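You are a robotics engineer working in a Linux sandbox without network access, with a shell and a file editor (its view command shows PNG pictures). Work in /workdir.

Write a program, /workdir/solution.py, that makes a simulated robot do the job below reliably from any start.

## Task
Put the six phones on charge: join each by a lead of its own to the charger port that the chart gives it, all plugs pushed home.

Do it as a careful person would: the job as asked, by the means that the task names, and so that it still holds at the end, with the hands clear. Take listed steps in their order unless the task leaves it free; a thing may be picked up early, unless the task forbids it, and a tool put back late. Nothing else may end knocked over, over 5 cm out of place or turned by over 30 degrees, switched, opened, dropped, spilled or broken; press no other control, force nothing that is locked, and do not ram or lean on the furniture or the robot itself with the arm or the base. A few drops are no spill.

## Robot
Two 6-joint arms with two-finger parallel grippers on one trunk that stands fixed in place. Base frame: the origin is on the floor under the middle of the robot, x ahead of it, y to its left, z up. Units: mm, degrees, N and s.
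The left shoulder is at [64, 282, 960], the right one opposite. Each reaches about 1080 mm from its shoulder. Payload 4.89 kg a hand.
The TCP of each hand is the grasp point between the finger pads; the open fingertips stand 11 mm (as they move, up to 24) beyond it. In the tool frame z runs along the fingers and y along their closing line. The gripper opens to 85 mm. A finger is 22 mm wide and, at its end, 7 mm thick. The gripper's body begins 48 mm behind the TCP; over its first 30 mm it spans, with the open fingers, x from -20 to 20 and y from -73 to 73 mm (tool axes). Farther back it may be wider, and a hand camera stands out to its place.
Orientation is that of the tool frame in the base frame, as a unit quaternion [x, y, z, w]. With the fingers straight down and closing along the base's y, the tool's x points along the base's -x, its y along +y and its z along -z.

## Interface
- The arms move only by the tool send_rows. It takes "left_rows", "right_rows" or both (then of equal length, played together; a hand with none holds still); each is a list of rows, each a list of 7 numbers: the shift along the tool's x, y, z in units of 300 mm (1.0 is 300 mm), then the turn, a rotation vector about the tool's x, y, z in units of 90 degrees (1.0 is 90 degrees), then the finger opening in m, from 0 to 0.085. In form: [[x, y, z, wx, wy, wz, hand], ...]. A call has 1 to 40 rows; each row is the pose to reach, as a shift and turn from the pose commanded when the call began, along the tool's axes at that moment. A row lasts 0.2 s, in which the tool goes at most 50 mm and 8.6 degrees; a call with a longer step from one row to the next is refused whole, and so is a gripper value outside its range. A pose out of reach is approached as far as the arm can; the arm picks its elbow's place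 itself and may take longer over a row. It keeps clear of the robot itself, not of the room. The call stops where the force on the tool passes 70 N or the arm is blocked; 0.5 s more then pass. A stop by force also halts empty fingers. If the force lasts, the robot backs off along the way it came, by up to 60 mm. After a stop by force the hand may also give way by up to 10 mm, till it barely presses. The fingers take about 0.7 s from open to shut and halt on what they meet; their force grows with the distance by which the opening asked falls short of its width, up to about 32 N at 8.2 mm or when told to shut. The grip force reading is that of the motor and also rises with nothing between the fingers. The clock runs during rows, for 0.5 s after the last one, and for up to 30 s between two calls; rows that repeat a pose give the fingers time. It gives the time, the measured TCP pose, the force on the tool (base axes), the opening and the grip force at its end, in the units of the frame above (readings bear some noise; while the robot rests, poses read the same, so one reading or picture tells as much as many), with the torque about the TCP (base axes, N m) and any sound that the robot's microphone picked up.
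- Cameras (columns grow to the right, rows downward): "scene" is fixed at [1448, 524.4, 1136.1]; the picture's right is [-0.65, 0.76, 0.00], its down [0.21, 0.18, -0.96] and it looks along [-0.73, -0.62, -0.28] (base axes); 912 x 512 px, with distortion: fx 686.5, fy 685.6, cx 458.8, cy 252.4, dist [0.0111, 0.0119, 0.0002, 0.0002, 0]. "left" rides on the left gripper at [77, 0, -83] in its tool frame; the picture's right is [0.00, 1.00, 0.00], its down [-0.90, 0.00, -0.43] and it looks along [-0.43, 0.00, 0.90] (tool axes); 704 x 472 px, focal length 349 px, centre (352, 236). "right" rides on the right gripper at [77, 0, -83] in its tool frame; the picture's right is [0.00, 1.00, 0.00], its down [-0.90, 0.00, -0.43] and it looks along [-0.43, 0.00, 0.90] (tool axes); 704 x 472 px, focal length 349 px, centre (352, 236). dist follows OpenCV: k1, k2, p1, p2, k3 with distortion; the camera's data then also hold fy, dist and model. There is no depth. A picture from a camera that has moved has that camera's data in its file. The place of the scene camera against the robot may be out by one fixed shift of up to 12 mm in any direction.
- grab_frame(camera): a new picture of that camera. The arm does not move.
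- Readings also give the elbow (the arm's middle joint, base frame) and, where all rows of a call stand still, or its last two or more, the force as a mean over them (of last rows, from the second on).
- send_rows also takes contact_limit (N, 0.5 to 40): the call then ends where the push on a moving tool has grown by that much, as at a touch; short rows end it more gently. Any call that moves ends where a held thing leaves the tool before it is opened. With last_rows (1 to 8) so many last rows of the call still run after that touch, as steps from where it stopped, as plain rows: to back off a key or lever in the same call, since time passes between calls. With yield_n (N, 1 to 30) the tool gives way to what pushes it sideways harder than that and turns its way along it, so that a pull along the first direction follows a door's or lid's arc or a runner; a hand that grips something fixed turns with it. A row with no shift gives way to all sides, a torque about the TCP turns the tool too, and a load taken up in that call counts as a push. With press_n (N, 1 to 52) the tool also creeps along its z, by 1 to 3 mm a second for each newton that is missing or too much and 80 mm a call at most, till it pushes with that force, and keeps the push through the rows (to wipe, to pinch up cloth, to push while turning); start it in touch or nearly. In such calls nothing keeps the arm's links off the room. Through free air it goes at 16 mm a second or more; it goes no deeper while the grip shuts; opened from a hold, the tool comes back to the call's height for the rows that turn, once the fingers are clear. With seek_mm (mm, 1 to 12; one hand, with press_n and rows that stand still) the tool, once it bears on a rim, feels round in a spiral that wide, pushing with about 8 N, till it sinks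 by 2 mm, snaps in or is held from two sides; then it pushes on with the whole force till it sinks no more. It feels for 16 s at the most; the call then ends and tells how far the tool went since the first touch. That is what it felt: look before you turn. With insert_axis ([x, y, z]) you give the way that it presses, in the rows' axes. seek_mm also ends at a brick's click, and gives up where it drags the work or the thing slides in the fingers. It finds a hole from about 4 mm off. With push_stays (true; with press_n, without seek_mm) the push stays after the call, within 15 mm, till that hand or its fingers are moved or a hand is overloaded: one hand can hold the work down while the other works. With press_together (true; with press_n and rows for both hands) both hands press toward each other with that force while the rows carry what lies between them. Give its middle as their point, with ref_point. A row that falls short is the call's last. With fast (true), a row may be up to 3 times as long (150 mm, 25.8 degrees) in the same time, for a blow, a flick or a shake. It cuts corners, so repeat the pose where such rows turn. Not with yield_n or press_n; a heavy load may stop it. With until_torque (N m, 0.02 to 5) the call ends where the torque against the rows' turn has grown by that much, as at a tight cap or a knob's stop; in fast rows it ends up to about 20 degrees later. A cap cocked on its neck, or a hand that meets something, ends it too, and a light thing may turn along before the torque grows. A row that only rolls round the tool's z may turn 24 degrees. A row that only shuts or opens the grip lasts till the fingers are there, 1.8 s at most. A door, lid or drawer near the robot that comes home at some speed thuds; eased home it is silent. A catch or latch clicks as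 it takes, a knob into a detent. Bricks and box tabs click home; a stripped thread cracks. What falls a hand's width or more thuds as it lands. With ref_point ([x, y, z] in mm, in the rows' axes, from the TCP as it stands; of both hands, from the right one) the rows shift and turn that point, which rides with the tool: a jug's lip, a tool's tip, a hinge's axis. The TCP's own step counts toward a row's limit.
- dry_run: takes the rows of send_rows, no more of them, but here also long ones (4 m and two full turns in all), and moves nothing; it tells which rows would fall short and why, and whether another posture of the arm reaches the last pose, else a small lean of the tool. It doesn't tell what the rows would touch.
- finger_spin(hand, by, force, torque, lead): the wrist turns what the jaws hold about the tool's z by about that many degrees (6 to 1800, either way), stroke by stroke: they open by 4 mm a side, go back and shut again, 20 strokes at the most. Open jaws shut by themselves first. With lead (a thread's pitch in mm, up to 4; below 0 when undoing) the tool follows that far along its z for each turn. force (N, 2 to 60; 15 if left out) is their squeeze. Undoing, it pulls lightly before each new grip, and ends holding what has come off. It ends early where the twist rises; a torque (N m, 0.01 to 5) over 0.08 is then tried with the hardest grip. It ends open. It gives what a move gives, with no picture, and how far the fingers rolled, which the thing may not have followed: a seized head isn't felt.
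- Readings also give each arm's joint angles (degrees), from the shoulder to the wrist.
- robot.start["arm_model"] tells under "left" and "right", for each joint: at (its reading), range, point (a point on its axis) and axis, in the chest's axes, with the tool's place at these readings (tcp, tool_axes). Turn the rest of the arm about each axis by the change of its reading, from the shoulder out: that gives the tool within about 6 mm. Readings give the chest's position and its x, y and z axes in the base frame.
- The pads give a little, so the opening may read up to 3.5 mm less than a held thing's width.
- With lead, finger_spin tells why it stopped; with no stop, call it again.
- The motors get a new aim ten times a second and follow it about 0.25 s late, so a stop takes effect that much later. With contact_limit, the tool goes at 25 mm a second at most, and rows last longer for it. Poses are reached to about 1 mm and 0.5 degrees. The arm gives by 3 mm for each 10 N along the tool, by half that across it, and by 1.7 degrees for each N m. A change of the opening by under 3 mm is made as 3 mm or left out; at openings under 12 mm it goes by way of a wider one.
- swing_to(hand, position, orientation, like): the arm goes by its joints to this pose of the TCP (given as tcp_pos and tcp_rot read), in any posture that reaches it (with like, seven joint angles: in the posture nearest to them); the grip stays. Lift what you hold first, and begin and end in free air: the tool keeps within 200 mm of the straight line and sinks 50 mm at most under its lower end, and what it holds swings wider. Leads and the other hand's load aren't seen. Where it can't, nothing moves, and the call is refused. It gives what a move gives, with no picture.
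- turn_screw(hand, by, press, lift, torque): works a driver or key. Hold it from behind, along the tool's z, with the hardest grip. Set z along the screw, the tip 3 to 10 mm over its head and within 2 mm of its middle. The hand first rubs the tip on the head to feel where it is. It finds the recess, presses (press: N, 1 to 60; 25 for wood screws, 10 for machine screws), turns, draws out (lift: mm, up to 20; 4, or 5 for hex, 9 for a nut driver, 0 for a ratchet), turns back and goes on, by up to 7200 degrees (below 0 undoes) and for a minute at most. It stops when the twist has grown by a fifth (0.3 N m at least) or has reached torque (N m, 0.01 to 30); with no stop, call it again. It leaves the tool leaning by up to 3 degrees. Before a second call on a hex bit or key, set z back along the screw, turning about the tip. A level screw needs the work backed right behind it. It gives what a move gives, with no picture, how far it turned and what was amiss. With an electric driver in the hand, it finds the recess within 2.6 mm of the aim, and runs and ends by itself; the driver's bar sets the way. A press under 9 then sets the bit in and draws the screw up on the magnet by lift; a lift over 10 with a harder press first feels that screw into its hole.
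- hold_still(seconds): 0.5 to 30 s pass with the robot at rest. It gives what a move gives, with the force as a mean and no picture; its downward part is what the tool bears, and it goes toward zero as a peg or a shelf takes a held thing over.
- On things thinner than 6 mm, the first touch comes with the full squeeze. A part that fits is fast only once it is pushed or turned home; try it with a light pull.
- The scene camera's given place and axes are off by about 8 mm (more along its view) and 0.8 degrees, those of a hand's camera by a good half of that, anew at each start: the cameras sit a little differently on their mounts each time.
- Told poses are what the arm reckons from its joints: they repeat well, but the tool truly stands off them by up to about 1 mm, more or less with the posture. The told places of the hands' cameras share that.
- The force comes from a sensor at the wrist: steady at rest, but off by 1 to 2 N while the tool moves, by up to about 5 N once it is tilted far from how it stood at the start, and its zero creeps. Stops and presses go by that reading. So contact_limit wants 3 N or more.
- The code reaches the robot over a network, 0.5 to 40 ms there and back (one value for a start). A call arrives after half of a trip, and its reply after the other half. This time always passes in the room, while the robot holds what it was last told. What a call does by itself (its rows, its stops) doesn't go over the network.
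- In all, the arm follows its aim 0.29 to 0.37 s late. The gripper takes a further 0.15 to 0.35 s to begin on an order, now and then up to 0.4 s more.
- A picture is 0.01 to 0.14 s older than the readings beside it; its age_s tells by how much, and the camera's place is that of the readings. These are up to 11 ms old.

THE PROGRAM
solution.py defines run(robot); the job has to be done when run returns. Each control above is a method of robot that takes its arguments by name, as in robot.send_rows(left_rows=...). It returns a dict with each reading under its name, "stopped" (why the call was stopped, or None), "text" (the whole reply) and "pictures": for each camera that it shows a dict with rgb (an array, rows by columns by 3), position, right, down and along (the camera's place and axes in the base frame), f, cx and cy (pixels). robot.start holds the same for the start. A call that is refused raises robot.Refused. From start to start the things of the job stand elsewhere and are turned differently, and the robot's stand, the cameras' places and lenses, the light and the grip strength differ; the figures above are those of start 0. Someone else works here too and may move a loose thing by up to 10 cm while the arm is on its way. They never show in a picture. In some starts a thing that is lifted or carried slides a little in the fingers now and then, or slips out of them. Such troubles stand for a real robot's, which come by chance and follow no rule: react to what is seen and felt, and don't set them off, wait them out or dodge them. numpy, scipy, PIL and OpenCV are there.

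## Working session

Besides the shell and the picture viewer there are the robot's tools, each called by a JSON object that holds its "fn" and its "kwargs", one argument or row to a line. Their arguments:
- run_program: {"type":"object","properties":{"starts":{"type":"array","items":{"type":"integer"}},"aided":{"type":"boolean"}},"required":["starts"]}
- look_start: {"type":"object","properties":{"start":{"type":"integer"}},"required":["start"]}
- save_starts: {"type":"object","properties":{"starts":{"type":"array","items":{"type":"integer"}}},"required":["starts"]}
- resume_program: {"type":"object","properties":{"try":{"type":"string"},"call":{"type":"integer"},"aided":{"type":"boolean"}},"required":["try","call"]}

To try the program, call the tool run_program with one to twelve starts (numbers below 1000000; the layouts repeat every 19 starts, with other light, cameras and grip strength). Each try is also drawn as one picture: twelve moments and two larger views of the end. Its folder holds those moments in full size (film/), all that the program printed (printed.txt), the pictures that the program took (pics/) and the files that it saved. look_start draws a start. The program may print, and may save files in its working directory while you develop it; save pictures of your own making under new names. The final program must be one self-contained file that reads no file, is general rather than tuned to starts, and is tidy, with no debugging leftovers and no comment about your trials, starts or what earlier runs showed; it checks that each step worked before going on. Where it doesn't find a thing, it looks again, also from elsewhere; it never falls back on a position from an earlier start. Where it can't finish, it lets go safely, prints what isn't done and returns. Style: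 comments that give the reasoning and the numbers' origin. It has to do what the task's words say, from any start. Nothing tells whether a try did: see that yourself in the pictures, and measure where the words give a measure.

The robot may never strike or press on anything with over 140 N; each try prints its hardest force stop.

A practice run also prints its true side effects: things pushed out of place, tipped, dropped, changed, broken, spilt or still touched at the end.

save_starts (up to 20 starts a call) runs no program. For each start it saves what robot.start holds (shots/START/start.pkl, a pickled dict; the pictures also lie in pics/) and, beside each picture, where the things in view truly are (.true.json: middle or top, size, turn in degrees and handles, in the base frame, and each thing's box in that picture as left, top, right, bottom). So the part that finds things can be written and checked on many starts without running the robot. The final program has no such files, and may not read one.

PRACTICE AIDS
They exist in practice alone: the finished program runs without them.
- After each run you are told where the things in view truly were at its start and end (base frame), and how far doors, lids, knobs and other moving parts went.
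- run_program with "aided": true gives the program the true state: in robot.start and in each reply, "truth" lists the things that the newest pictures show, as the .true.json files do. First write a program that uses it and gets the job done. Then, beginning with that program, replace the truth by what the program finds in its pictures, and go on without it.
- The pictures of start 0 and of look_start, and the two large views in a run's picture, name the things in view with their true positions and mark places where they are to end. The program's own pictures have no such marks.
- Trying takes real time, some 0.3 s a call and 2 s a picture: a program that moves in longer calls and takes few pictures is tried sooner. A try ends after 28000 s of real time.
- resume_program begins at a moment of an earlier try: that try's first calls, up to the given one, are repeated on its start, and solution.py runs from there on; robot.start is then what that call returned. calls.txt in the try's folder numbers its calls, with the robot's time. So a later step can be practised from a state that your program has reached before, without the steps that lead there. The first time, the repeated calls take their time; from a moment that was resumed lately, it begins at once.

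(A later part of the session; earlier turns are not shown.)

```bash
cd /workdir && cat src/10_base.py src/20_camera.py
```

```text
"""Put six phones on charge: each by a lead of its own, to the port that the chart names.

The right hand does the work.  It first looks at the station from several sides, works out from
those pictures how its camera really sits on its mount, and measures the table, the ports and the
phones' sockets.  Then it takes the leads one by one, wide plug first, and looks afresh before
every grasp and every insertion.  Units are mm, degrees and N; places are in the base frame.
"""
import functools
import itertools

import cv2
import numpy as np
from scipy.optimize import least_squares, linear_sum_assignment
from scipy.spatial.transform import Rotation
import sys, time, pickle  #D
np.set_printoptions(suppress=True, precision=1, linewidth=200)  #D
LOG = [None]  #D
def log(*a): print(*a, file=LOG[0])  #D

UP = np.array([0.0, 0.0, 1.0])

# The fingers, felt against the table: with a nearly shut grip their tips stand 24.8 mm beyond the
# TCP and are 22 mm wide and 5.8 mm thick.
FINGER_LENGTH, FINGER_WIDTH, FINGER_THICK = 24.8, 22.0, 5.8


class Trouble(Exception):
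    """A step did not work; the message says what was seen or felt."""


def direction(heading):
    """The level unit vector at this angle from the base's x."""
    return np.array([np.cos(np.radians(heading)), np.sin(np.radians(heading)), 0.0])


def wrapped(angle):
    return (angle + 180.0) % 360.0 - 180.0


def hand_frame(heading, pitch=0.0, roll=0.0):
    """Tool axes with the fingers down and the camera's side of the hand toward `heading`.

    Pitch tilts the fingers toward the heading, roll tilts them to the right of it.  At the
    working heading of about 90 degrees, a positive roll thus points them away from the robot.
    """
    ahead = direction(heading)
    upright = np.column_stack([ahead, np.cross(ahead, UP), -UP])
    return upright @ Rotation.from_euler('XY', [-roll, pitch], degrees=True).as_matrix()


class Hand:
    """One arm, moved through poses given in the base frame."""

    def __init__(self, robot, side):
        self.robot, self.side = robot, side
        self.read(robot.start)
        self.aim, self.aim_axes = self.pos, self.axes
        self.opening = min(self.gap, 85.0)
        chest = np.array(robot.start['chest position'])
        self.shoulder = chest + np.array(robot.start['arm_model'][side]['point'][0])
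        self.sounds = []

    def read(self, reply):
        self.pos = np.array(reply[self.side + '_tcp_pos'], float)
        self.axes = Rotation.from_quat(reply[self.side + '_tcp_rot']).as_matrix()
        self.force = np.array(reply[self.side + '_force'], float)
        self.gap = float(reply[self.side + '_finger_gap'])

    def forearm(self, pos, axes):
        """Both ends of the right forearm at this pose of the tool, or None if it is out of reach.

        From the arm model: the wrist's last axis lies 242 mm behind the TCP, the arm's plane
        passes 133.8 mm beside it, and a 100 mm link leads on to the forearm.  Upper arm and
        forearm are 425 and 392 mm long; 7 mm are kept in hand, as a straight arm cannot push.
        The last joint ends where the hand's heading is 5 degrees left of the arm's bearing.
        """
        wrist = pos - 242.0 * axes[:, 2] - self.shoulder
        bearing = np.arctan2(wrist[1], wrist[0]) - np.arcsin(133.8 / np.hypot(*wrist[:2]))
        outward = direction(np.degrees(bearing))
        link = np.array([-axes[2, 2], axes[:, 2] @ outward])
        out, up = np.array([wrist @ outward, wrist[2]]) - 100.0 * link / np.linalg.norm(link)
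        span = np.hypot(out, up)
        twist = np.degrees(np.arctan2(axes[1, 0], axes[0, 0]) - bearing) % 360
        if span > 810.0 or not 10 < twist < 220:
            return None
        rise = np.arctan2(up, out) + np.arccos((425 ** 2 + span ** 2 - 392 ** 2) / (850 * span))
        return (self.shoulder + 425 * (np.cos(rise) * outward + np.sin(rise) * UP),
                self.shoulder + out * outward + up * UP)

    def leaned(self, pos, heading, pitch=0.0, roll=0.0):
        """The wanted axes, with as much more roll as it takes to reach `pos`."""
        choices = [hand_frame(heading, pitch, more) for more in np.arange(roll, 51, 2)]
        return next((axes for axes in choices if self.forearm(pos, axes) is not None), choices[0])

    def send(self, rows, **options):
        """Play rows of (place, axes, opening); tell whether they ran to their end."""
        table = []
        for pos, axes, opening in rows:
            shift = self.aim_axes.T @ (pos - self.aim) / 300.0
            turn = Rotation.from_matrix(self.aim_axes.T @ axes).as_rotvec(degrees=True) / 90.0
            table.append([*map(float, shift), *map(float, turn), float(opening) / 1000.0])
        reply = self.robot.send_rows(**{self.side + '_rows': table}, **options)
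        self.read(reply)
        self.sounds += [line for line in reply['text'].splitlines() if line.startswith('heard')]
        self.aim, self.aim_axes, self.opening = rows[-1]
        log('   ', self.side[0], len(rows), 'aim', self.aim, 'at', self.pos, 'F', self.force, 'gap', self.gap, 't', reply['clock'], (reply['stopped'] or '')[:70], [l for l in reply['text'].splitlines() if l.startswith('heard')] or '')  #D
        # Rows count from the commanded pose.  After a stop or a press that is only known from the
        # readings; otherwise it is nudged toward them, which evens out their 0.3 mm of scatter.
        lost = reply['stopped'] or 'press_n' in options or np.linalg.norm(self.pos - self.aim) > 1
        share = 1.0 if lost else 0.3
        error = Rotation.from_matrix(self.aim_axes.T @ self.axes).as_rotvec()
        self.aim = self.aim + share * (self.pos - self.aim)
        self.aim_axes = self.aim_axes @ Rotation.from_rotvec(share * error).as_matrix()
        return not reply['stopped']

    def travel(self, *legs, **options):
        """Go through the legs, each made by `leg`; tell whether no stop cut that short."""
        rows, pos, axes, opening = [], self.aim, self.aim_axes, self.opening
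        for to, to_axes, to_opening, step, dwell in legs:
            to = pos if to is None else np.asarray(to, float)
            opening = opening if to_opening is None else to_opening
            turn = Rotation.from_matrix(axes.T @ (axes if to_axes is None else to_axes)).as_rotvec()
            count = int(max(1, np.ceil(np.linalg.norm(to - pos) / step),
                            np.ceil(np.degrees(np.linalg.norm(turn)) / min(8.0, 2 * step))))
            for share in np.arange(1, count + 1) / count:
                rows.append((pos + share * (to - pos),
                             axes @ Rotation.from_rotvec(share * turn).as_matrix(), opening))
            rows += [rows[-1]] * dwell
            pos, axes = rows[-1][:2]
        return all(self.send(rows[first:first + 40], **options)
                   for first in range(0, len(rows), 40))

    def move(self, *legs):
        """Like travel, through free air, where the last pose must be reached."""
        goal = [leg_[0] for leg_ in legs if leg_[0] is not None]
        if not self.travel(*legs) or (goal and np.linalg.norm(self.pos - goal[-1]) > 4):
            raise Trouble('the %s hand was held up at %s' % (self.side, self.pos.round()))

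    def grip(self, opening):
        self.travel(leg(opening=opening))


def leg(pos=None, axes=None, opening=None, step=45.0, dwell=0):
    """A straight stretch: `step` mm (or twice as many degrees) a row, then `dwell` rows at rest,
    since the arm lags its aim by about two rows and would cut the corner.  What is not given stays
    as it is."""
    return pos, axes, opening, step, dwell


# --------------------------------------------------------------------------------- the camera

class View:
    """One picture of the hand camera; `mount` is the shared correction of that camera's place."""

    def __init__(self, picture, mount):
        self.rgb = np.ascontiguousarray(picture['rgb'][..., :3])
        left, _, right = np.linalg.svd(np.column_stack(
            [picture['right'], picture['down'], picture['along']]))
        self.told_axes, self.told_pos = left @ right, np.array(picture['position'], float)
        self.focal = picture['f']
        # The told centre counts from the picture's corner, OpenCV from the first pixel's middle.
        self.centre = np.array([picture['cx'], picture['cy']]) - 0.5
        self.mount = mount

    @property
    def pos(self):
        return self.told_pos + self.told_axes @ self.mount[:3]

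    @property
    def axes(self):
        return self.told_axes @ Rotation.from_rotvec(self.mount[3:]).as_matrix()

    def project(self, points):
        seen = (np.asarray(points, float) - self.pos) @ self.axes
        return self.focal * seen[..., :2] / np.maximum(seen[..., 2:], 1e-3) + self.centre

    def rays(self, pixels):
        flat = (np.asarray(pixels, float) - self.centre) / self.focal
        rays = np.concatenate([flat, np.ones_like(flat[..., :1])], -1) @ self.axes.T
        return rays / np.linalg.norm(rays, axis=-1, keepdims=True)

    def clear_of_fingers(self):
        """Mask of the pixels that the fingers cover at no opening (they begin at row 275)."""
        mask = np.full(self.rgb.shape[:2], 255, np.uint8)
        outline = [[0, 385], [120, 350], [180, 270], [524, 270], [584, 350], [704, 385],
                   [704, 472], [0, 472]]
        return cv2.fillPoly(mask, [np.array(outline)], 0)

    def clear_of_open_fingers(self):
        mask = self.clear_of_fingers()
        mask[:, 255:450] = 255
        return mask

    def sample(self, points, image=None):
        """The picture (or a map made from it) as it shows on this grid of places."""
        image = self.rgb.astype(np.float32) if image is None else image
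        return cv2.remap(image, self.project(points).astype(np.float32), None, cv2.INTER_LINEAR)


def grid(origin, across, along, columns, rows):
    """Places origin + column * across + row * along, as an array of rows by columns by 3."""
    return (np.asarray(origin, float) + np.asarray(columns)[None, :, None] * across
            + np.asarray(rows)[:, None, None] * along)


def tints(rgb):
    """Log brightness, blueness and greenness.  Shade changes only the first of them."""
    red, green, blue = np.moveaxis(np.log(np.asarray(rgb, np.float32) + 6.0), -1, 0)
    return np.stack([(red + green + blue) / 3, blue - red, green - (red + blue) / 2], -1)


def calibrate(views, mount):
    """Correct `mount` in place, and return the places of the features that it was fitted to.

    The camera sits several mm off its told place, but a plug must meet its port within 1 mm.
    Two sight lines to the same feature must cross; with the hand turned differently between the
    pictures, that is true for only one shift and turn of the camera on its mount.
    """
    sift = cv2.SIFT_create(1500, 3, 0.012, 10, 1.6, True)
    features = [sift.detectAndCompute(cv2.cvtColor(view.rgb, cv2.COLOR_RGB2GRAY),
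                                      view.clear_of_open_fingers()) for view in views]
    pairs = []
    for a, b in itertools.combinations(range(len(views)), 2):
        (points_a, marks_a), (points_b, marks_b) = features[a], features[b]
        if min(len(points_a), len(points_b)) >= 2:
            pairs += [[a, *points_a[best.queryIdx].pt, b, *points_b[best.trainIdx].pt]
                      for best, second in cv2.BFMatcher().knnMatch(marks_a, marks_b, k=2)
                      if best.distance < 0.78 * second.distance]
    pairs = np.array(pairs).reshape(-1, 6)

    def sight_lines(sightings):
        origins, rays = np.empty((len(sightings), 3)), np.empty((len(sightings), 3))
        for index, view in enumerate(views):
            own = sightings[:, 0] == index
            origins[own], rays[own] = view.pos, view.rays(sightings[own, 1:])
        return origins, rays

    def misses(trial, chosen):
        """By how many pixels each pair of sight lines fails to cross."""
        mount[:] = trial
        (from_a, ray_a), (from_b, ray_b) = sight_lines(chosen[:, :3]), sight_lines(chosen[:, 3:])
        across_a, across_b = np.cross(from_b - from_a, ray_a), np.cross(from_b - from_a, ray_b)
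        spread = np.sqrt((across_a ** 2 + across_b ** 2).sum(1)) + 1e-9
        return views[0].focal * (across_a * ray_b).sum(1) / spread

    # 8 mm and 1 degree on the mount can make 20 pixels; false matches drop out as the fit closes in.
    for limit in (20.0, 6.0, 2.5, 1.2):
        kept = pairs[abs(misses(mount.copy(), pairs)) < limit]
        if len(kept) < 60:
            raise Trouble('the pictures share too few features to calibrate the camera')
        mount[:] = least_squares(misses, mount.copy(), args=(kept,), loss='cauchy',
                                 f_scale=limit / 4, x_scale=[1, 1, 1, 0.003, 0.003, 0.003]).x
    log('calibration', len(pairs), len(kept), mount[:3], np.degrees(mount[3:]) * 10, 'median px %.2f' % np.median(abs(misses(mount.copy(), kept))))  #D
    (from_a, ray_a), (from_b, ray_b) = sight_lines(kept[:, :3]), sight_lines(kept[:, 3:])
    normal = np.cross(ray_a, ray_b)
    square = (normal ** 2).sum(1)
    depth = (np.cross(from_b - from_a, ray_b) * normal).sum(1) / (square + 1e-12)
    # Sight lines less than 15 degrees apart tell little of the depth.
    return (from_a + depth[:, None] * ray_a)[square > np.sin(np.radians(15)) ** 2]
```

```bash
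cd /workdir && cat src/60_skills.py
```

```text
# --------------------------------------------------------------------------- handling a plug

CARRY_HEIGHT = 92.0  # of the fingertips: over the phones and the cables that hang from them
GIVE = 0.42  # mm that the hand gives for each N along a plug, as read after pushes
FOLLOWS = 0.92  # the share of a fingertip's way that a plug pressed under it goes along

# The gripper as boxes: half width, half depth less half the opening, and the span along the tool.
HULL = np.array([(11, 6, 5, 24.8), (11, 9, -13, 5), (14, 30, -48, -13), (20, 55, -78, -48),
                 (40, 35, -150, -78), (55, 45, -300, -150)])
FINGER_FRONT = np.array([-FINGER_WIDTH / 2, 0, FINGER_LENGTH])  # between the tips' front corners


class End:
    """One end of a lead, followed from picture to picture and into its hole."""

    def __init__(self, plug, eye):
        self.plug, self.eye = plug, eye  # as last seen, and from where
        self.kind, self.white = plug.kind, plug.white
        self.twin = None
        self.hole = self.goal = None  # the hole that it sits in, and the one that it is meant for
        self.failures = self.shifts = 0
        self.fumbles = 0  # grasps that failed where it lies now
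        self.searches = 0  # close looks in a row that did not find it


class Hold:
    """An end in the fingers.  `front` is the middle of its body's front face in the tool's axes;
    the plug is level when the hand has this pitch and roll, unless the hold is only `rough`."""

    def __init__(self, end, front, pitch, roll=0.0, rough=False):
        self.end, self.kind = end, end.kind
        self.front, self.pitch, self.roll, self.rough = front, pitch, roll, rough


class Grasp:
    """A way to take a plug by its flanks: with this turn, pitch and roll against the plug."""

    def __init__(self, plug, turn, pitch, roll, table, pitches):
        self.turn, self.pitch, self.roll = turn, pitch, roll
        kind, skew, heading = plug.kind, np.radians(abs(turn)), plug.heading + turn
        # Only a plug that lay flat, taken nearly square with a pitch that suits its hole, can go
        # straight there.  Any other is levelled first, and has to stand out of the fingers for it.
        self.rough = bool(plug.tilt or plug.middle[2] > table + 5 or pitch not in pitches or roll > 6)
        depth = kind.height / 2 - (1.6 if self.rough else 0.4)
        self.opening = kind.width * np.cos(skew) + 30 * np.sin(skew) + 8
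        self.axes = hand_frame(heading, pitch + plug.tilt, roll)
        # The fingers stay 3 mm short of the plug's front, and more where they will lean over it.
        lead = 3 + 18 * np.tan(np.radians(np.clip(pitch, 0, 15))) - kind.length / 2
        depth -= FINGER_WIDTH * np.sin(np.radians(max(-pitch, 0)))
        corner = plug.middle + hand_frame(heading, plug.tilt) @ [lead, 0, depth]
        lowest = min((self.axes @ [x * FINGER_WIDTH, y * (self.opening / 2 + FINGER_THICK), 0])[2]
                     for x in (0, 1) for y in (-1, 1))
        corner[2] = max(corner[2], table + 0.4 - lowest)
        self.pos = corner - self.axes @ FINGER_FRONT
        # When rolled, the upper finger must still meet 3 mm of the flank.
        raised = ((self.opening + kind.width) / 2 + FINGER_THICK) * np.sin(np.radians(roll))
        self.bites = raised < kind.height - 3


def plug_axis(pitch):
    """The way from a held plug's tip to its cable, in the tool's axes."""
    return hand_frame(0, pitch).T @ direction(0)


def touches(pos, axes, opening, points, girths):
    """Whether the gripper at this pose comes within their girths of any of the points."""
    x, y, z = ((points - pos) @ axes).T[..., None]
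    width, depth, back, front = HULL.T
    girths = girths[:, None]
    return ((abs(x) < width + 1) & (abs(y) < depth + opening / 2 + girths)
            & (z > back) & (z < front + girths)).any()


class Handler(Surveyor):
    """The things that the hand can do with one plug."""

    def __init__(self, robot):
        super().__init__(robot)
        self.ends = []
        self.hold = None
        self.bias = 0.0  # by how much the holes were felt to lie across from their seen places

    def across(self, point):
        return self.station.local(point)[0]

    def reaches(self, pos, axes):
        forearm = self.hand.forearm(pos, axes)
        return forearm is not None and self.chart.clears(*forearm)

    def fits(self, pos, axes, opening, ends=()):
        """Whether the arm reaches this pose, clear of the chart, the furniture and these ends."""
        if not self.reaches(pos, axes):
            return False
        hull = pos + np.array([[x * width, y * (depth + opening / 2), z]
                               for width, depth, back, front in HULL for x in (-1, 1)
                               for y in (-1, 0, 1) for z in np.linspace(back, front, 4)]) @ axes.T
        return not (self.station.holds(hull, 0.5).any()
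                    or any(touches(pos, axes, opening, *end.plug.spine()) for end in ends))

    def seated(self):
        return [end for end in self.ends if end.hole]

    def loose(self):
        return [end for end in self.ends if not end.hole]

    def rise(self, **options):
        """Lift the hand to the carrying height, back along its fingers as far as they lean away
        from the robot; tell whether it got there."""
        hand, across = self.hand, self.station.across
        lift = self.station.table + CARRY_HEIGHT + FINGER_LENGTH - hand.pos[2]
        lean = max(hand.axes[:, 2] @ across, 0) / max(-hand.axes[2, 2], 0.6)
        return lift <= 0 or hand.travel(leg(hand.pos + min(lift, 10) * UP, step=5),
                                        leg(hand.pos + lift * (UP - lean * across), step=30), **options)

    def above(self, pos, heading, pitch=0.0, roll=0.0):
        """The leg to the carrying height over a pose."""
        over = np.append(pos[:2], self.station.table + CARRY_HEIGHT + FINGER_LENGTH)
        return leg(over, self.hand.leaned(over, heading, pitch, roll), step=35, dwell=1)

    def look_at(self, end):
        """Measure a loose plug from 200 mm, from above and from 125 mm to its side, with the open
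        fingers over all cables.  Return the picture from above."""
        station, rough = self.station, end.plug
        off_square = wrapped(2 * (rough.heading - station.heading)) / 2
        heading = station.heading + np.clip(off_square - np.clip(off_square, -30, 30), -30, 60)
        tops = []
        for aside in (125, 0):
            for roll in range(0, 50, 4):
                axes = hand_frame(heading, 0, roll)
                pos = rough.middle + aside * direction(heading + 90) - (112 + 1.5 * roll) * axes[:, 2]
                if self.hand.forearm(pos, axes) is not None:
                    break
            tops.append(Tabletop(self.look_from(pos, heading, 0, roll), station))
        plug = locate(rough, end.eye, tops[1], tops[0])
        log('close', plug)  #D
        for t in self.truth:  #D
            if 'plug' in t['name'] and np.linalg.norm(t['centre'] - plug.middle) < 15: log('   truth', t['name'], t['centre'] - plug.at((plug.kind.length - plug.kind.tip_length) / 2), (t['yaw'] - 90) % 360, 'tilt', 90 - t['tilt'])  #D
        # A plug in the open scores 0.7, one among cables 0.55, and cables alone up to 0.4.
        end.searches = 0 if plug.score > 0.45 else end.searches + 1
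        if end.searches:
            raise Trouble('the %s plug is not where it was seen' % end.kind.name)
        end.plug, end.eye = plug, tops[1].eye
        return tops[1]

    def plan_grasp(self, plug, pitches, others, limit=np.inf):
        """The plainest grasp that the arm can make among these other ends, or None.

        `pitches` are those that suit its hole.  The pads square a plug that lies up to 15 degrees
        off their line or 8 degrees off level.
        """
        def oddness(choice):
            return np.square(choice) @ [1, 0.5, 6] + 200 * (choice[1] not in pitches)

        choices = itertools.product(range(-15, 16, 5), range(-15, 31, 5), range(0, 9, 2))
        for choice in sorted(choices, key=oddness):
            if oddness(choice) > limit:
                break
            grasp = Grasp(plug, *choice, self.station.table, pitches)
            if grasp.bites and self.fits(grasp.pos, grasp.axes, grasp.opening, others):
                return grasp
        return None

    def come_over(self, end, over, axes, top):
        """Bring the shut fingers to just above a plug; `top` is a close view of it.

        They come down where the least is seen beside the plug and only then pass over it, and so
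        push aside any cable that hangs or lies above it.
        """
        hand, plug = self.hand, end.plug
        sideways = direction(plug.heading - 90)

        def clutter(offset):
            patch = grid(plug.middle + offset * sideways, sideways, plug.axis, range(-8, 9), range(-16, 20))
            return (top.read(top.cover, top.as_seen(patch + 10 * UP)).mean() + abs(offset) / 400
                    + (not self.fits(over + offset * sideways, axes, 0, self.seated())))

        offset = min((-16, 16, -22, 22, -28, 28, 0), key=clutter)
        entry = over + offset * sideways
        hand.move(leg(entry - 85 * axes[:, 2] / -axes[2, 2], axes, 0, dwell=2),
                  leg(entry - 35 * axes[:, 2], step=30))
        hand.travel(leg(entry, step=5, dwell=1), leg(over, step=5, dwell=1), contact_limit=5)
        log('  entry', offset, hand.pos - over)  #D
        if np.linalg.norm(hand.pos - over) > 4:
            raise Trouble('the way to the %s plug is barred' % end.kind.name)

    def take(self, end, grasp, top):
        """Pick up a loose plug."""
        hand, kind, plug = self.hand, end.kind, end.plug
        log('take', plug, grasp.turn, grasp.pitch, grasp.roll)  #D
        self.come_over(end, grasp.pos + (kind.height + 1.5) * UP, grasp.axes, top)
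        hand.grip(grasp.opening)
        if not hand.travel(leg(grasp.pos, step=2), contact_limit=4):
            # They stand on something; if that is a cable, they can pass over it and still bite.
            if hand.pos[2] - grasp.pos[2] > CABLE_WIDTH + 1:
                raise Trouble('something lies beside the %s plug' % kind.name)
            hand.travel(leg(hand.pos + 0.4 * UP))
        hand.grip(0)
        if hand.gap > kind.width + 2.2 and hand.pos[2] < grasp.pos[2] + 2:
            # A cable is caught along with the plug: take the plug above it.
            hand.grip(grasp.opening)
            hand.travel(leg(np.append(grasp.pos[:2], grasp.pos[2] + CABLE_WIDTH - grasp.rough)))
            hand.grip(0)
        if not -1.5 < hand.gap - kind.width < 2.2:
            raise Trouble('the fingers closed to %.1f mm on the %s plug' % (hand.gap, kind.name))
        # The pads turn the plug about its middle until it lies square between them.
        front = hand.axes.T @ (plug.middle - hand.pos) * [1, 0, 1] - kind.length / 2 * plug_axis(grasp.pitch)
        log('hold', front, hand.gap)  #D
        self.hold = Hold(end, front, grasp.pitch, rough=grasp.rough)
        if not self.rise(contact_limit=6):
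            raise Trouble('the %s plug is caught under something, or has slipped' % kind.name)
        self.check_hold()

    def check_hold(self):
        kind, gap = self.hold.kind, self.hand.gap
        if abs(gap - (np.hypot(kind.width, kind.height) if self.hold.roll else kind.width)) > 2:
            raise Trouble('the fingers are %.1f mm apart with the %s plug' % (gap, kind.name))

    def held_front(self):
        return self.hand.pos + self.hand.axes @ self.hold.front

    def put_down(self):
        """Lay the held end back on the table, where it was taken from."""
        hand, hold, plug = self.hand, self.hold, self.hold.end.plug
        log('put down', plug)  #D
        front = np.append(plug.front[:2], self.station.table + plug.kind.height / 2)
        pos = front - hand_frame(plug.heading, hold.pitch, hold.roll) @ hold.front
        if np.linalg.norm((pos - hand.pos)[:2]) > 12:
            self.rise()
            hand.travel(self.above(pos, plug.heading, hold.pitch, hold.roll))
        axes = hand.leaned(pos + 20 * UP, plug.heading, hold.pitch, hold.roll)
        hand.travel(leg(pos + 20 * UP, axes, step=25, dwell=1))
        hand.travel(leg(pos - UP, step=3), contact_limit=4)
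        self.let_go()

    def let_go(self):
        self.hand.grip(min(self.hand.gap + 9, 85))
        self.hold = None
        self.rise()

    def slide(self, end, shift, turn, top):
        """Press a fingertip on a plug and draw it along over the table by this shift and turn.

        This needs no room beside the plug, and the hand may lean as far as the reach asks for.
        """
        hand, plug, kind, way = self.hand, end.plug, end.kind, shift / FOLLOWS
        # The finger begins on the plug's trailing side, as it creeps forward over it.
        sideways = direction(plug.heading - 90)
        early = np.clip((shift - way) @ sideways / 2, 2 - kind.width / 2, kind.width / 2 - 2)
        sink = (plug.middle[2] - self.station.table - kind.height / 2) * UP
        choices = itertools.product((0, 8, 16), range(-180, 180, 15), range(-42, 49, 6))
        for back, skew, roll in sorted(choices, key=lambda choice: (
                3 * choice[0] + abs(wrapped(2 * choice[1])) / 8 + abs(choice[2])
                + abs(wrapped(plug.heading + choice[1] - self.station.heading)) / 10)):
            spot = plug.at(kind.length / 2 + back) + early * sideways + kind.height / 2 * UP
            edge = [0, -np.sign(roll) * FINGER_THICK, FINGER_LENGTH]
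            axes, last_axes = (hand_frame(plug.heading + skew + more, 0, roll) for more in (0, turn))
            first, last = spot - axes @ edge, spot + way - last_axes @ edge
            if all(self.fits(pos - sink, to, 0, self.seated()) for pos, to in ((first, axes), (last, last_axes))):
                break
        else:
            raise Trouble('the %s plug at %s is out of reach' % (kind.name, plug.middle.round()))
        log('slide', plug, shift[:2], '%.0f' % turn, 'hand', back, skew, roll)  #D
        self.come_over(end, first + (2 + 0.25 * abs(plug.tilt)) * UP, axes, top)
        hand.travel(leg(first - sink - 6 * UP, step=2), contact_limit=4)
        # 1.2 mm beyond the touch make some 4 N.  At over 10 mm a second the fingertip would skid.
        pressed = (hand.pos[2] - first[2] - 1.2) * UP
        log('  pressed', pressed[2])  #D
        hand.travel(leg(first + pressed, dwell=1), leg(last + pressed, last_axes, step=1.8, dwell=2),
                    leg(last + pressed + 5 * UP), contact_limit=12)
        end.plug = plug.moved(shift - sink, turn)
        self.rise()

    def pitches_for(self, hole):
        """With which pitches of the hand a plug from the table can be put into this hole."""
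        station, good = self.station, []
        for pitch in (0, 5, 10, 15):
            seat = hole.place - hand_frame(station.heading, pitch) @ [-14 - 0.3 * pitch, 0, 21]
            if all(self.reaches(seat + ahead * station.ahead, hand_frame(station.heading, pitch, 1))
                   for ahead in (0, hole.kind.tip_length + 5)):
                good.append(pitch)
        return good

    def press(self, force, way, stretch):
        """Push that way with this force during the leg; return whether a plug snapped in."""
        hand, heard = self.hand, len(self.hand.sounds)
        hand.travel(stretch, press_n=force, insert_axis=[float(x) for x in hand.aim_axes.T @ way])
        # The commanded pose now lies deeper than the hand, by what the arm gives.
        hand.aim = hand.pos - GIVE * (hand.force @ way) * way
        return any('snap' in sound for sound in hand.sounds[heard:])

    def level(self, hole):
        """Press the held plug on the charger's top, with the hand pitched as this hole needs it.

        The plug turns between the pads until it lies flat, and the hand's height then tells how
        deep it sits in them.
        """
        hand, station, hold, kind = self.hand, self.station, self.hold, self.hold.kind
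        pitch = min(self.pitches_for(hole), key=lambda pitch: abs(pitch - hold.pitch / 2))
        axes = hand_frame(station.heading, pitch)
        front = hold.front + kind.length / 2 * (plug_axis(hold.pitch) - plug_axis(pitch))
        cables = [self.across(end.hole.place) for end in self.seated() if end.kind is SMALL]
        for across in sorted(range(-135, 136, 5), key=lambda across: abs(across - self.across(hole.place))):
            flat = station.at(across, -kind.length - 3, CHARGER_TOP + kind.height / 2)
            pos = flat - axes @ front
            if (all(abs(across - cable) > 27 for cable in cables)
                    and self.reaches(pos + 25 * UP, axes) and self.reaches(pos, axes)):
                break
        else:
            return
        hand.move(self.above(pos, station.heading, pitch), leg(pos + 22 * UP, axes, step=20, dwell=1))
        self.peek('before level')  #D
        self.press(10, -UP, leg(dwell=14))
        deeper = flat[2] - (hand.pos + hand.axes @ front)[2]
        log('level', across, hold.pitch, pitch, '%.1f' % deeper)  #D
        hold.front, hold.pitch, hold.rough = front + hand.axes.T @ (deeper * UP), pitch, False
        hand.move(leg(pos + 8 * UP, step=5), self.above(pos, station.heading, pitch))
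        self.check_hold()

    def depth_in(self, hole):
        return self.hold.kind.tip_length - (self.held_front() - hole.place) @ self.station.ahead

    def rock(self, hole):
        """Rock a plug about the opening while pushing it; return whether it snapped in.

        One that is more than 3 degrees askew jams half way, mostly with its nose too low.
        """
        hand, station = self.hand, self.station
        pos, axes = hand.pos, hand.axes
        for pitch, roll in ((0, 4), (0, -4), (-4, 0), (-8, 0), (4, 0), (0, 0)):
            turn = Rotation.from_rotvec(pitch * station.across + roll * station.ahead, degrees=True)
            to, to_axes = hole.place + turn.apply(pos - hole.place), turn.as_matrix() @ axes
            if self.reaches(to, to_axes):
                slack = hand.aim + hand.aim_axes @ self.hold.front - (to + to_axes @ self.hold.front)
                to = to + (slack @ station.ahead) * station.ahead
                snapped = self.press(22, -station.ahead, leg(to, to_axes, step=1.5, dwell=3))
                log('  rock', pitch, roll, 'depth %.1f' % self.depth_in(hole), snapped)  #D
                if snapped:
                    return True
        return False

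    def entries(self, hole, before, axes):
        """Where the plug may come down in front of a hole, the best place first.

        Coming straight down, it cannot drive a cable before it.  But it passes beside one that
        hangs from a phone above, on the outside of that cable's bend, and then nudges it away.
        """
        station, offsets = self.station, [0, 20, -20]
        for end in self.seated():
            apart = self.across(end.hole.place) - self.across(hole.place)
            if abs(apart) < 24 and end.hole.place[2] > hole.place[2] + 10:
                outside = np.copysign(28, self.across(end.hole.place) - self.across(end.twin.plug.middle))
                offsets = [apart + outside, apart - outside, 0]
        places = [before + offset * station.across + 3 * station.ahead for offset in offsets]
        return sorted(places, key=lambda place: not self.fits(place, axes, hole.kind.width + 4, self.seated()))

    def try_hole(self, hole, attempt):
        """Feel for the hole with the held plug and push it home; return whether it snapped in."""
        hand, station, hold = self.hand, self.station, self.hold
        axes = hand_frame(station.heading, hold.pitch, hold.roll)
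        seat = hole.place - axes @ hold.front
        before = seat + self.bias * station.across + (hold.kind.tip_length + 4) * station.ahead
        entry = self.entries(hole, before, axes)[attempt]
        log('insert', hole.name, seat, self.bias, entry - before)  #D
        hand.move(self.above(entry, station.heading, hold.pitch, hold.roll),
                  leg(entry + 20 * UP, hand.leaned(entry, station.heading, hold.pitch, hold.roll), step=20))
        clear = hand.travel(leg(entry, step=5, dwell=1), leg(before, axes, step=5, dwell=1), contact_limit=6)
        self.check_hold()
        self.peek()  #D

        def drawn_back():
            out = hand.pos + max((before - hand.pos) @ station.ahead, 0) * station.ahead
            return leg(out, step=6, dwell=1)

        def poke(offset):
            """The snap takes some 16 N.  Beyond 3.5 mm the tip is surely in the hole."""
            if depths:
                hand.move(drawn_back(), leg(before + 1.6 * (offset[0] * station.across + offset[1] * UP), axes, dwell=1))
            snapped = self.press(22, -station.ahead, leg(dwell=9))
            depths[offset] = self.depth_in(hole)
            log('  try', *offset, 'depth %.1f' % depths[offset], snapped)  #D
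            return snapped

        # An opening's funnel takes a plug from 1.1 mm off, so pokes 1.6 mm apart leave no gap.
        depths, snapped = {}, False
        for offset in [(0, 0), (1, 0), (-1, 0), (0, 1), (0, -1), (1, 1), (-1, 1), (1, -1), (-1, -1)] * clear:
            snapped = poke(offset)
            if snapped or not -2.5 < depths[offset] < 4:
                break
        if depths and not snapped:
            deepest = max(depths, key=depths.get)
            if depths[deepest] > min(np.median(list(depths.values())) + 0.6, 4):
                snapped = (deepest != offset and poke(deepest)) or self.rock(hole)
        if snapped:
            self.bias += 0.5 * np.clip((hand.pos - seat) @ station.across - self.bias, -2, 2)
            hand.travel(leg(hand.pos, step=4, dwell=1))
            log('SEATED', hole.name, offset, 'off', hand.pos - seat, 'F', hand.force)  #D
        else:
            self.peek('failed')  #D
            hand.travel(drawn_back(), leg(entry, axes, step=8))
            self.rise()
        return snapped

    def insert(self, hole):
        """Put the held plug into the hole, push it home and let it go."""
        hold = self.hold
        for attempt in range(3):
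            if (attempt or hold.rough) and not hold.roll:
                self.level(hole)
            if self.try_hole(hole, attempt):
                front = np.append(self.held_front()[:2], hole.place[2])
                hole.end, hold.end.hole = hold.end, hole
                hold.end.plug = Plug(hold.kind, front, self.station.heading, hold.end.white, 1.0)
                return self.let_go()
        hole.misses += 1
        raise Trouble('the plug does not go into %s' % hole.name)

    def pull_leaning(self, end):
        """Take a seated plug with the hand leaning outward, and draw it out again.

        A plug picked off the table lies square to the fingers, so the hand must be upright to put
        it in, and upright it does not reach the farthest holes.  At 28 degrees the pads bear on
        two opposite edges of the body, straight across its diagonal, and so do not twist it.
        """
        hand, station, kind, front = self.hand, self.station, end.kind, end.plug.front
        axes = hand_frame(station.heading, 0, 28)
        # 8.5 mm behind the body's front, the lower finger clears the shelf.
        pos = front - axes @ [-19.5, 0, 14]
        hand.move(leg(pos - 40 * axes[:, 2], axes, kind.width + 12, dwell=3))
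        if not hand.travel(leg(pos, step=5, dwell=2), contact_limit=5):
            raise Trouble('the way to the plug in %s is barred' % end.hole.name)
        hand.grip(0)
        if abs(hand.gap - np.hypot(kind.width, kind.height)) > 2:
            raise Trouble('the fingers closed to %.1f mm on the seated plug' % hand.gap)
        self.hold = Hold(end, hand.axes.T @ (front - hand.pos) * [1, 0, 1], 0, 28)
        # Should it have to be put down, then well in front of its port.
        end.plug = end.plug.moved((CHARGER_AHEAD + 50) * station.ahead - (SOCKET_HEIGHT - 4) * UP)
        end.hole.end = end.hole = None
        heard = len(hand.sounds)
        hand.move(leg(hand.pos + 22 * station.ahead, step=3, dwell=1))
        del hand.sounds[heard:]
        self.check_hold()
```

```bash
cd /workdir && cat src/70_job.py dev/debug.py dev/build.sh
```

```text
# ------------------------------------------------------------------------------------ the job

class Job(Handler):
    """Chooses what to do next from fresh pictures, one plug at a time."""

    # Stands for a view of all the leads; the later ones are used when the first did not serve.
    OVERVIEWS = [(-10, 95, 290, 0, 10, 0), (70, 80, 270, 0, 10, 10), (-90, 90, 280, 0, 10, 0)]
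    # The ports, counted from the robot, in the order in which they are filled.  The two farthest
    # leads are the hardest to reach, so they are taken before finished loops stand over them.
    ORDER = (4, 5, 3, 2, 0, 1)

    def __init__(self, robot):
        super().__init__(robot)
        self.troubles = 0
        self.subject = None  # the end that is being dealt with

    def overview(self):
        """Look at all the leads, and bring what is known of their ends up to date."""
        view, = self.look_around([self.OVERVIEWS[self.troubles % len(self.OVERVIEWS)]])
        top = Tabletop(view, self.station)
        # Plugs that are in their holes appear in the picture too, shifted by their height.
        seated = [top.as_seen(end.plug.at(back)) for end in self.seated() for back in (6, 18, 30)]
        plugs = [plug for plug in top.plugs()
                 if all(np.linalg.norm(plug.middle - place) > 11 for place in seated)]
        self.adopt(top, self.follow(top, plugs))
        log('overview', [end.plug if end.eye is top.eye else ('?', end.plug) for end in self.loose()])  #D
        return top

    def follow(self, top, plugs):
        """Match the known loose ends with the plugs now seen; return the plugs left over.

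        Most plugs stay where they were, so the cost soon levels off with distance: one that was
        dragged far cannot take the place of one that lies still.  An end may also be hidden, but
        that grows less likely with each close look that does not find it.
        """
        loose = self.loose()
        costs = np.zeros((len(loose), len(plugs) + len(loose)))
        for row, end in enumerate(loose):
            costs[row] = 1.75 + 0.4 * end.searches
            for column, plug in enumerate(plugs):
                distance = np.linalg.norm(plug.middle - top.as_seen(end.plug.middle))
                near = np.exp(-distance / 25)
                costs[row, column] = (1 - near * (1 - 1.2 * end.searches) + distance / 900
                                      + abs(wrapped(plug.heading - end.plug.heading)) / 900
                                      + 3 * max(0.62 - plug.score, 0) + 0.9 * (plug.white != end.white)
                                      + 0.3 * (plug.kind is not end.kind))
        columns = linear_sum_assignment(costs)[1]
        for end, column in zip(loose, columns):
            if column < len(plugs):
                end.plug, end.eye = top.plug_near(plugs[column], [end.kind]), top.eye
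                end.plug.white = end.white
        return [plug for column, plug in enumerate(plugs) if column not in columns]

    def adopt(self, top, plugs):
        """Make leads of those plugs that a cable is seen to join.

        Where two cables run together, it helps that a lead's ends mostly lie near each other.
        """
        wide, small = ([plug for plug in plugs if plug.kind is kind and plug.score > 0.5]
                       for kind in (WIDE, SMALL))
        if len(self.ends) >= len(self.holes) or not wide or not small:
            return
        likely = np.array([[
            (link + np.exp(-np.linalg.norm(one.middle - other.middle) / 80)
             + 3 * min(one.score, other.score, 0.65)) * (one.white == other.white)
            for link, other in zip(top.links(one.cable_end, one.heading, one.white, small), small)]
            for one in wide])
        log('adopt', wide, small, likely * 10)  #D
        for row, column in sorted(zip(*linear_sum_assignment(likely, maximize=True)),
                                  key=lambda pair: -likely[pair]):
            if likely[row, column] > 2.35 and len(self.ends) < len(self.holes):
                one, other = End(wide[row], top.eye), End(small[column], top.eye)
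                one.twin, other.twin = other, one
                self.ends += [one, other]

    def before_port(self, port, places, margin=0.0):
        """Which of these places a plug in that port would put out of the fingers' reach."""
        offsets = places - port.place
        return (abs(offsets @ self.station.across) < 21 + margin) & (offsets @ self.station.ahead < 50 + margin)

    def in_the_way(self, plug, goals, other):
        """For which goals the plug, or the cable that it trails, would close in on the other."""
        spine = other.spine()[0][::3, :2]
        path = np.array([plug.at(back) + share * (1 - back / 130) * (goals - plug.middle)
                         for back in (5, 20, 45, 70) for share in (0, 0.25, 0.5, 0.75, 1)])[..., :2]
        apart = np.linalg.norm(path[..., None, :] - spine, axis=-1).min(-1).reshape(4, 5, -1)
        room = np.array([25, 25, 12, 12])[:, None]
        return (apart[:, 1:].min(1) < np.minimum(room, apart[:, 0] - 1)).any(0) | (apart[:2, -1].min(0) < 23)

    def better_place(self, end, top, pitches, port, claims):
        """The plug as it would lie at the nearest place where it can be taken with ease.

        It keeps clear of `port`, and of the ways that other plugs claim for themselves.
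        """
        station, plug = self.station, end.plug
        places = grid(station.at(0, 0, end.kind.height / 2), station.across, station.ahead,
                      np.arange(-215, 230, 5), np.arange(36, 190, 5)).reshape(-1, 3)
        clutter = np.where(top.on_table > 0, top.cover, 1).astype(np.float32)
        cv2.line(clutter, *top.cells(plug.at(np.array([[-8], [55]]))).round().astype(int).tolist(),
                 0, int(22 / top.STEP))
        clutter = cv2.blur(clutter, (int(40 / top.STEP), int(36 / top.STEP)))
        distances = np.linalg.norm((places - plug.middle)[:, :2], axis=1)
        costs = distances + 200 * top.read(clutter, places[None])[0] + 1000 * (distances < 15)
        for hole in self.holes:
            if hole is port or hole.kind is WIDE and hole.end:
                costs += 1000 * self.before_port(hole, places, 9)
        for other in self.loose():
            if other is not end:
                claimed = any(other is claimant for claimant, _ in claims)
                costs += (1000 if claimed else 90) * self.in_the_way(plug, places, other.plug)
        # Some reach is kept in hand, and more for a plug that has sprung back or lagged before.
        outward = (8 + 6 * min(end.shifts, 4)) * station.across
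        turn = np.clip(wrapped(plug.heading - station.heading), -30, 15) + station.heading - plug.heading
        for index in np.argsort(costs):
            laid = plug.moved(places[index] - plug.middle, wrapped(turn))
            grasp = Grasp(laid, -10, 15, 6, station.table, pitches)
            if (self.hand.forearm(grasp.pos + outward, grasp.axes) is not None
                    and self.plan_grasp(laid, pitches, self.seated(), 700)
                    and not any(self.in_the_way(claimant.plug, goal[None], laid)[0]
                                for claimant, goal in claims)):
                return laid
        raise Trouble('there is no room for the %s plug' % end.kind.name)

    def shift(self, end, top, close, pitches, port, claims=()):
        """Slide a plug toward a better place, or else first a plug that lies in its way there."""
        goal = self.better_place(end, top, pitches, port, claims)
        log('shift', end.plug, 'to', goal)  #D
        claims = [*claims, (end, goal.middle)]
        in_the_way = [other for other in self.loose() if all(other is not one for one, _ in claims)
                      and other.shifts < 5 and self.in_the_way(end.plug, goal.middle[None], other.plug)[0]]
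        if in_the_way and len(claims) < 4:
            other = min(in_the_way, key=lambda other: np.linalg.norm(other.plug.middle - end.plug.middle))
            return self.shift(other, top, None, [0], port, claims)
        self.subject = end
        end.shifts, end.fumbles = end.shifts + 1, 0
        close = close or self.look_at(end)
        shift, turn = (goal.middle - end.plug.middle) * [1, 1, 0], wrapped(goal.heading - end.plug.heading)
        # Over a longer stroke the fingertip would creep off the plug.
        share = 1 / max(1, np.linalg.norm(shift) / 70, abs(turn) / 50)
        self.slide(end, share * shift, share * turn, close)

    def stand_in(self, hole):
        """The hole itself if an upright hand reaches it, else the nearest free one that it does."""
        spares = [other for other in self.holes
                  if other.kind is hole.kind and not other.end and self.pitches_for(other)]
        if not spares:
            raise Trouble('%s is out of reach' % hole.name)
        return min(spares, key=lambda other: np.linalg.norm(other.place - hole.place))

    def choose(self):
        """The end to deal with next and its hole.

        A lead that is begun is finished at once, before other cables come to lie on its free end.
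        The free leads go to the free ports in the order in which they lie, so that none cross.
        """
        moves = [(-1, end, end.twin.goal.partner) for end in self.loose() if end.twin.hole]
        ports = sorted((hole for hole in self.holes if hole.kind is WIDE), key=lambda hole: self.across(hole.place))
        free = [port for port in ports if not port.end and not port.partner.end]
        leads = [end for end in self.loose() if end.kind is WIDE and not end.twin.hole]
        if free and leads:
            gaps = [[self.across((end.plug.middle + end.twin.plug.middle) / 2) - self.across(port.place)
                     for port in free] for end in leads]
            # A phone beyond easy reach needs another one as its stand-in, so it cannot be last.
            moves += [(min(self.ORDER.index(ports.index(free[column])), 9 if self.pitches_for(free[column].partner) else 3.5),
                       leads[row], free[column]) for row, column in zip(*linear_sum_assignment(np.square(gaps)))]
        if not moves:
            raise Trouble('no free lead is to be seen')
        return min(moves, key=lambda move: move[0] + 0.4 * max(move[1].failures - 3, 0) ** 2)[1:]

    def step(self):
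        """Do the next thing toward filling a hole."""
        for end in self.seated():
            if end.hole is not end.goal:
                self.subject = end
                self.pull_leaning(end)
                return self.insert(end.goal)
        top = self.overview()
        end, hole = self.choose()
        self.subject = end
        log('=====', end.plug, 'for', hole.name)  #D
        if hole.misses and hole.kind is SMALL:
            self.measure_again(hole)
            hole.misses = 0
        target = self.stand_in(hole)
        pitches = self.pitches_for(target)
        # A loose plug right before the port would end up under the one that goes in there.
        for other in self.loose():
            if (hole.kind is WIDE and other is not end and other.shifts < 3
                    and self.before_port(hole, other.plug.middle)):
                return self.shift(other, top, None, [0], hole)
        close = self.look_at(end)
        grasp = self.plan_grasp(end.plug, pitches, [other for other in self.ends if other is not end])
        if end.fumbles >= 2 or not grasp:
            return self.shift(end, top, close, pitches, None)
        end.fumbles += 1
        self.take(end, grasp, close)
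        end.fumbles, end.goal = 0, hole
        self.insert(target)

    def recover(self):
        """After a trouble: lay back a plug that is still held, and lift the hand."""
        if self.hold and self.hand.gap > 5:
            self.put_down()
        else:
            if self.hold:
                end = self.hold.end
                end.plug = end.plug.moved((self.held_front() - end.plug.front) * [1, 1, 0])
            self.let_go()

    def done(self, hole):
        return bool(hole.end and hole.end.twin.hole is hole.partner)

    def work(self):
        self.survey()
        log('pitches', [(hole.name, self.pitches_for(hole)) for hole in self.holes])  #D
        for _ in range(120):
            if all(self.done(hole) for hole in self.holes) or self.troubles > 30:
                break
            try:
                self.subject = None
                self.step()
            except Trouble as trouble:
                log('TROUBLE', trouble)  #D
                self.troubles += 1
                if self.subject:
                    self.subject.failures += 1
                self.recover()
        self.overview()


def run(robot):
    job = Job(robot)
    try:
        job.work()
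    except Trouble as trouble:
        print('Stopped:', trouble)
    print('Not done:', [hole.name for hole in job.holes if not job.done(hole)])


class Counting:
    def __init__(self, robot): self.r, self.n, self.start = robot, 0, robot.start
    def __getattr__(self, name):
        def call(**kw):
            self.n += 1
            return getattr(self.r, name)(**kw)
        return call
def P2(p): return p and (p.kind.name, p.front, p.heading, p.white, p.score, p.tilt)
def P1(t): return t and Plug(WIDE if t[0] == 'wide' else SMALL, *t[1:])
def dump(job):
    st, H, E = job.station, job.holes, job.ends
    pickle.dump(dict(n=job.robot.n, mount=job.mount, station=(st.origin, st.heading, st.cast), chart=job.chart.__dict__,
        holes=[(h.name, h.kind.name, h.place, H.index(h.partner)) for h in H],
        ends=[(P2(e.plug), e.white, E.index(e.twin), (H.index(e.hole), H.index(e.goal)) if e.hole else None, {k: v for k, v in e.__dict__.items() if k in ('failures', 'shifts', 'fumbles', 'searches', 'eye')}) for e in E],
        extra={k: v for k, v in job.__dict__.items() if k in ('bias', 'troubles')}), open('state_%03d.pkl' % job.robot.n, 'wb'))
def restore(job, path):
    D = pickle.load(open(path, 'rb')); job.mount[:] = D['mount']; job.station = Station(*D['station'][:2]); job.station.cast = D['station'][2]
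    job.chart = Chart.__new__(Chart); job.chart.__dict__ = D['chart']; job.__dict__.update(D['extra'])
    H = job.holes = [Hole(name, WIDE if kind == 'wide' else SMALL, place) for name, kind, place, _ in D['holes']]
    for h, d in zip(H, D['holes']): h.partner = H[d[3]]
    E = job.ends = [End(P1(d[0]), np.array([785, 100, 1110.])) for d in D['ends']]
    for e, d in zip(E, D['ends']):
        e.white, e.twin = d[1], E[d[2]]
        if isinstance(d[4], dict): e.__dict__.update(d[4])
        if d[3] is not None: e.hole, e.goal = (H[d[3]],) * 2 if isinstance(d[3], int) else (H[d[3][0]], H[d[3][1]]); e.hole.end = e
    job.robot.n = D['n']; job.survey = lambda: None
def peek(job, tag=''):
    job.picture(); hand, hold = job.hand, job.hold
    if hold:
        c = hand.pos + hand.axes @ hold.front + (hold.kind.length - hold.kind.tip_length) / 2 * job.station.ahead
        for t in job.truth:
            if t['name'].startswith(hold.kind.name) and np.linalg.norm(t['centre'] - c) < 14: log('   in hand', tag, t['centre'] - c, (t['yaw'] - 90) % 360, t['tilt'], t['foot_top_z'])
class Abort(Exception): pass
_step, _picture, _recover = Job.step, Surveyor.picture, Job.recover
def step(self, *a):
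    dump(self); log('-- state', self.robot.n); self.n_steps = getattr(self, 'n_steps', 0) + 1
    if self.n_steps > MAX_STEPS: self.picture(); raise Abort
    return _step(self, *a)
def recover(self):
    self.n_troubles = getattr(self, 'n_troubles', 0) + 1
    if self.n_troubles > MAX_TROUBLES: self.picture(); raise Abort
    return _recover(self)
Job.step, Job.recover, Job.peek = step, recover, peek
MAX_TROUBLES, MAX_STEPS = 5, 34
def begin(robot):
    LOG[0] = open('log.txt', 'w', buffering=1)
    resumed = robot.start['clock'] > 0
    if 'arm_model' not in robot.start: robot.start['arm_model'] = {s: dict(point=[[60, y, 0]]) for s, y in (('left', 420), ('right', -420))}
    job = Job(Counting(robot))
    if resumed: restore(job, '/workdir/' + open('/workdir/dev/resume.txt').read().strip())
    return job
def run(robot):
    job = begin(robot)
    try: job.work()
    except Trouble as trouble: print('Stopped:', trouble)
    except Abort: print('ABORT')
    print('Not done:', [hole.name for hole in job.holes if not hole.end], 'troubles', getattr(job, 'n_troubles', 0), [s for s in job.hand.sounds if 'snap' not in s])
cd /workdir
if [ "$1" = final ]; then cat src/*.py | grep -v '#D$' > solution.py; else cat src/*.py dev/debug.py $1 > solution.py; fi
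python -m py_compile solution.py
```

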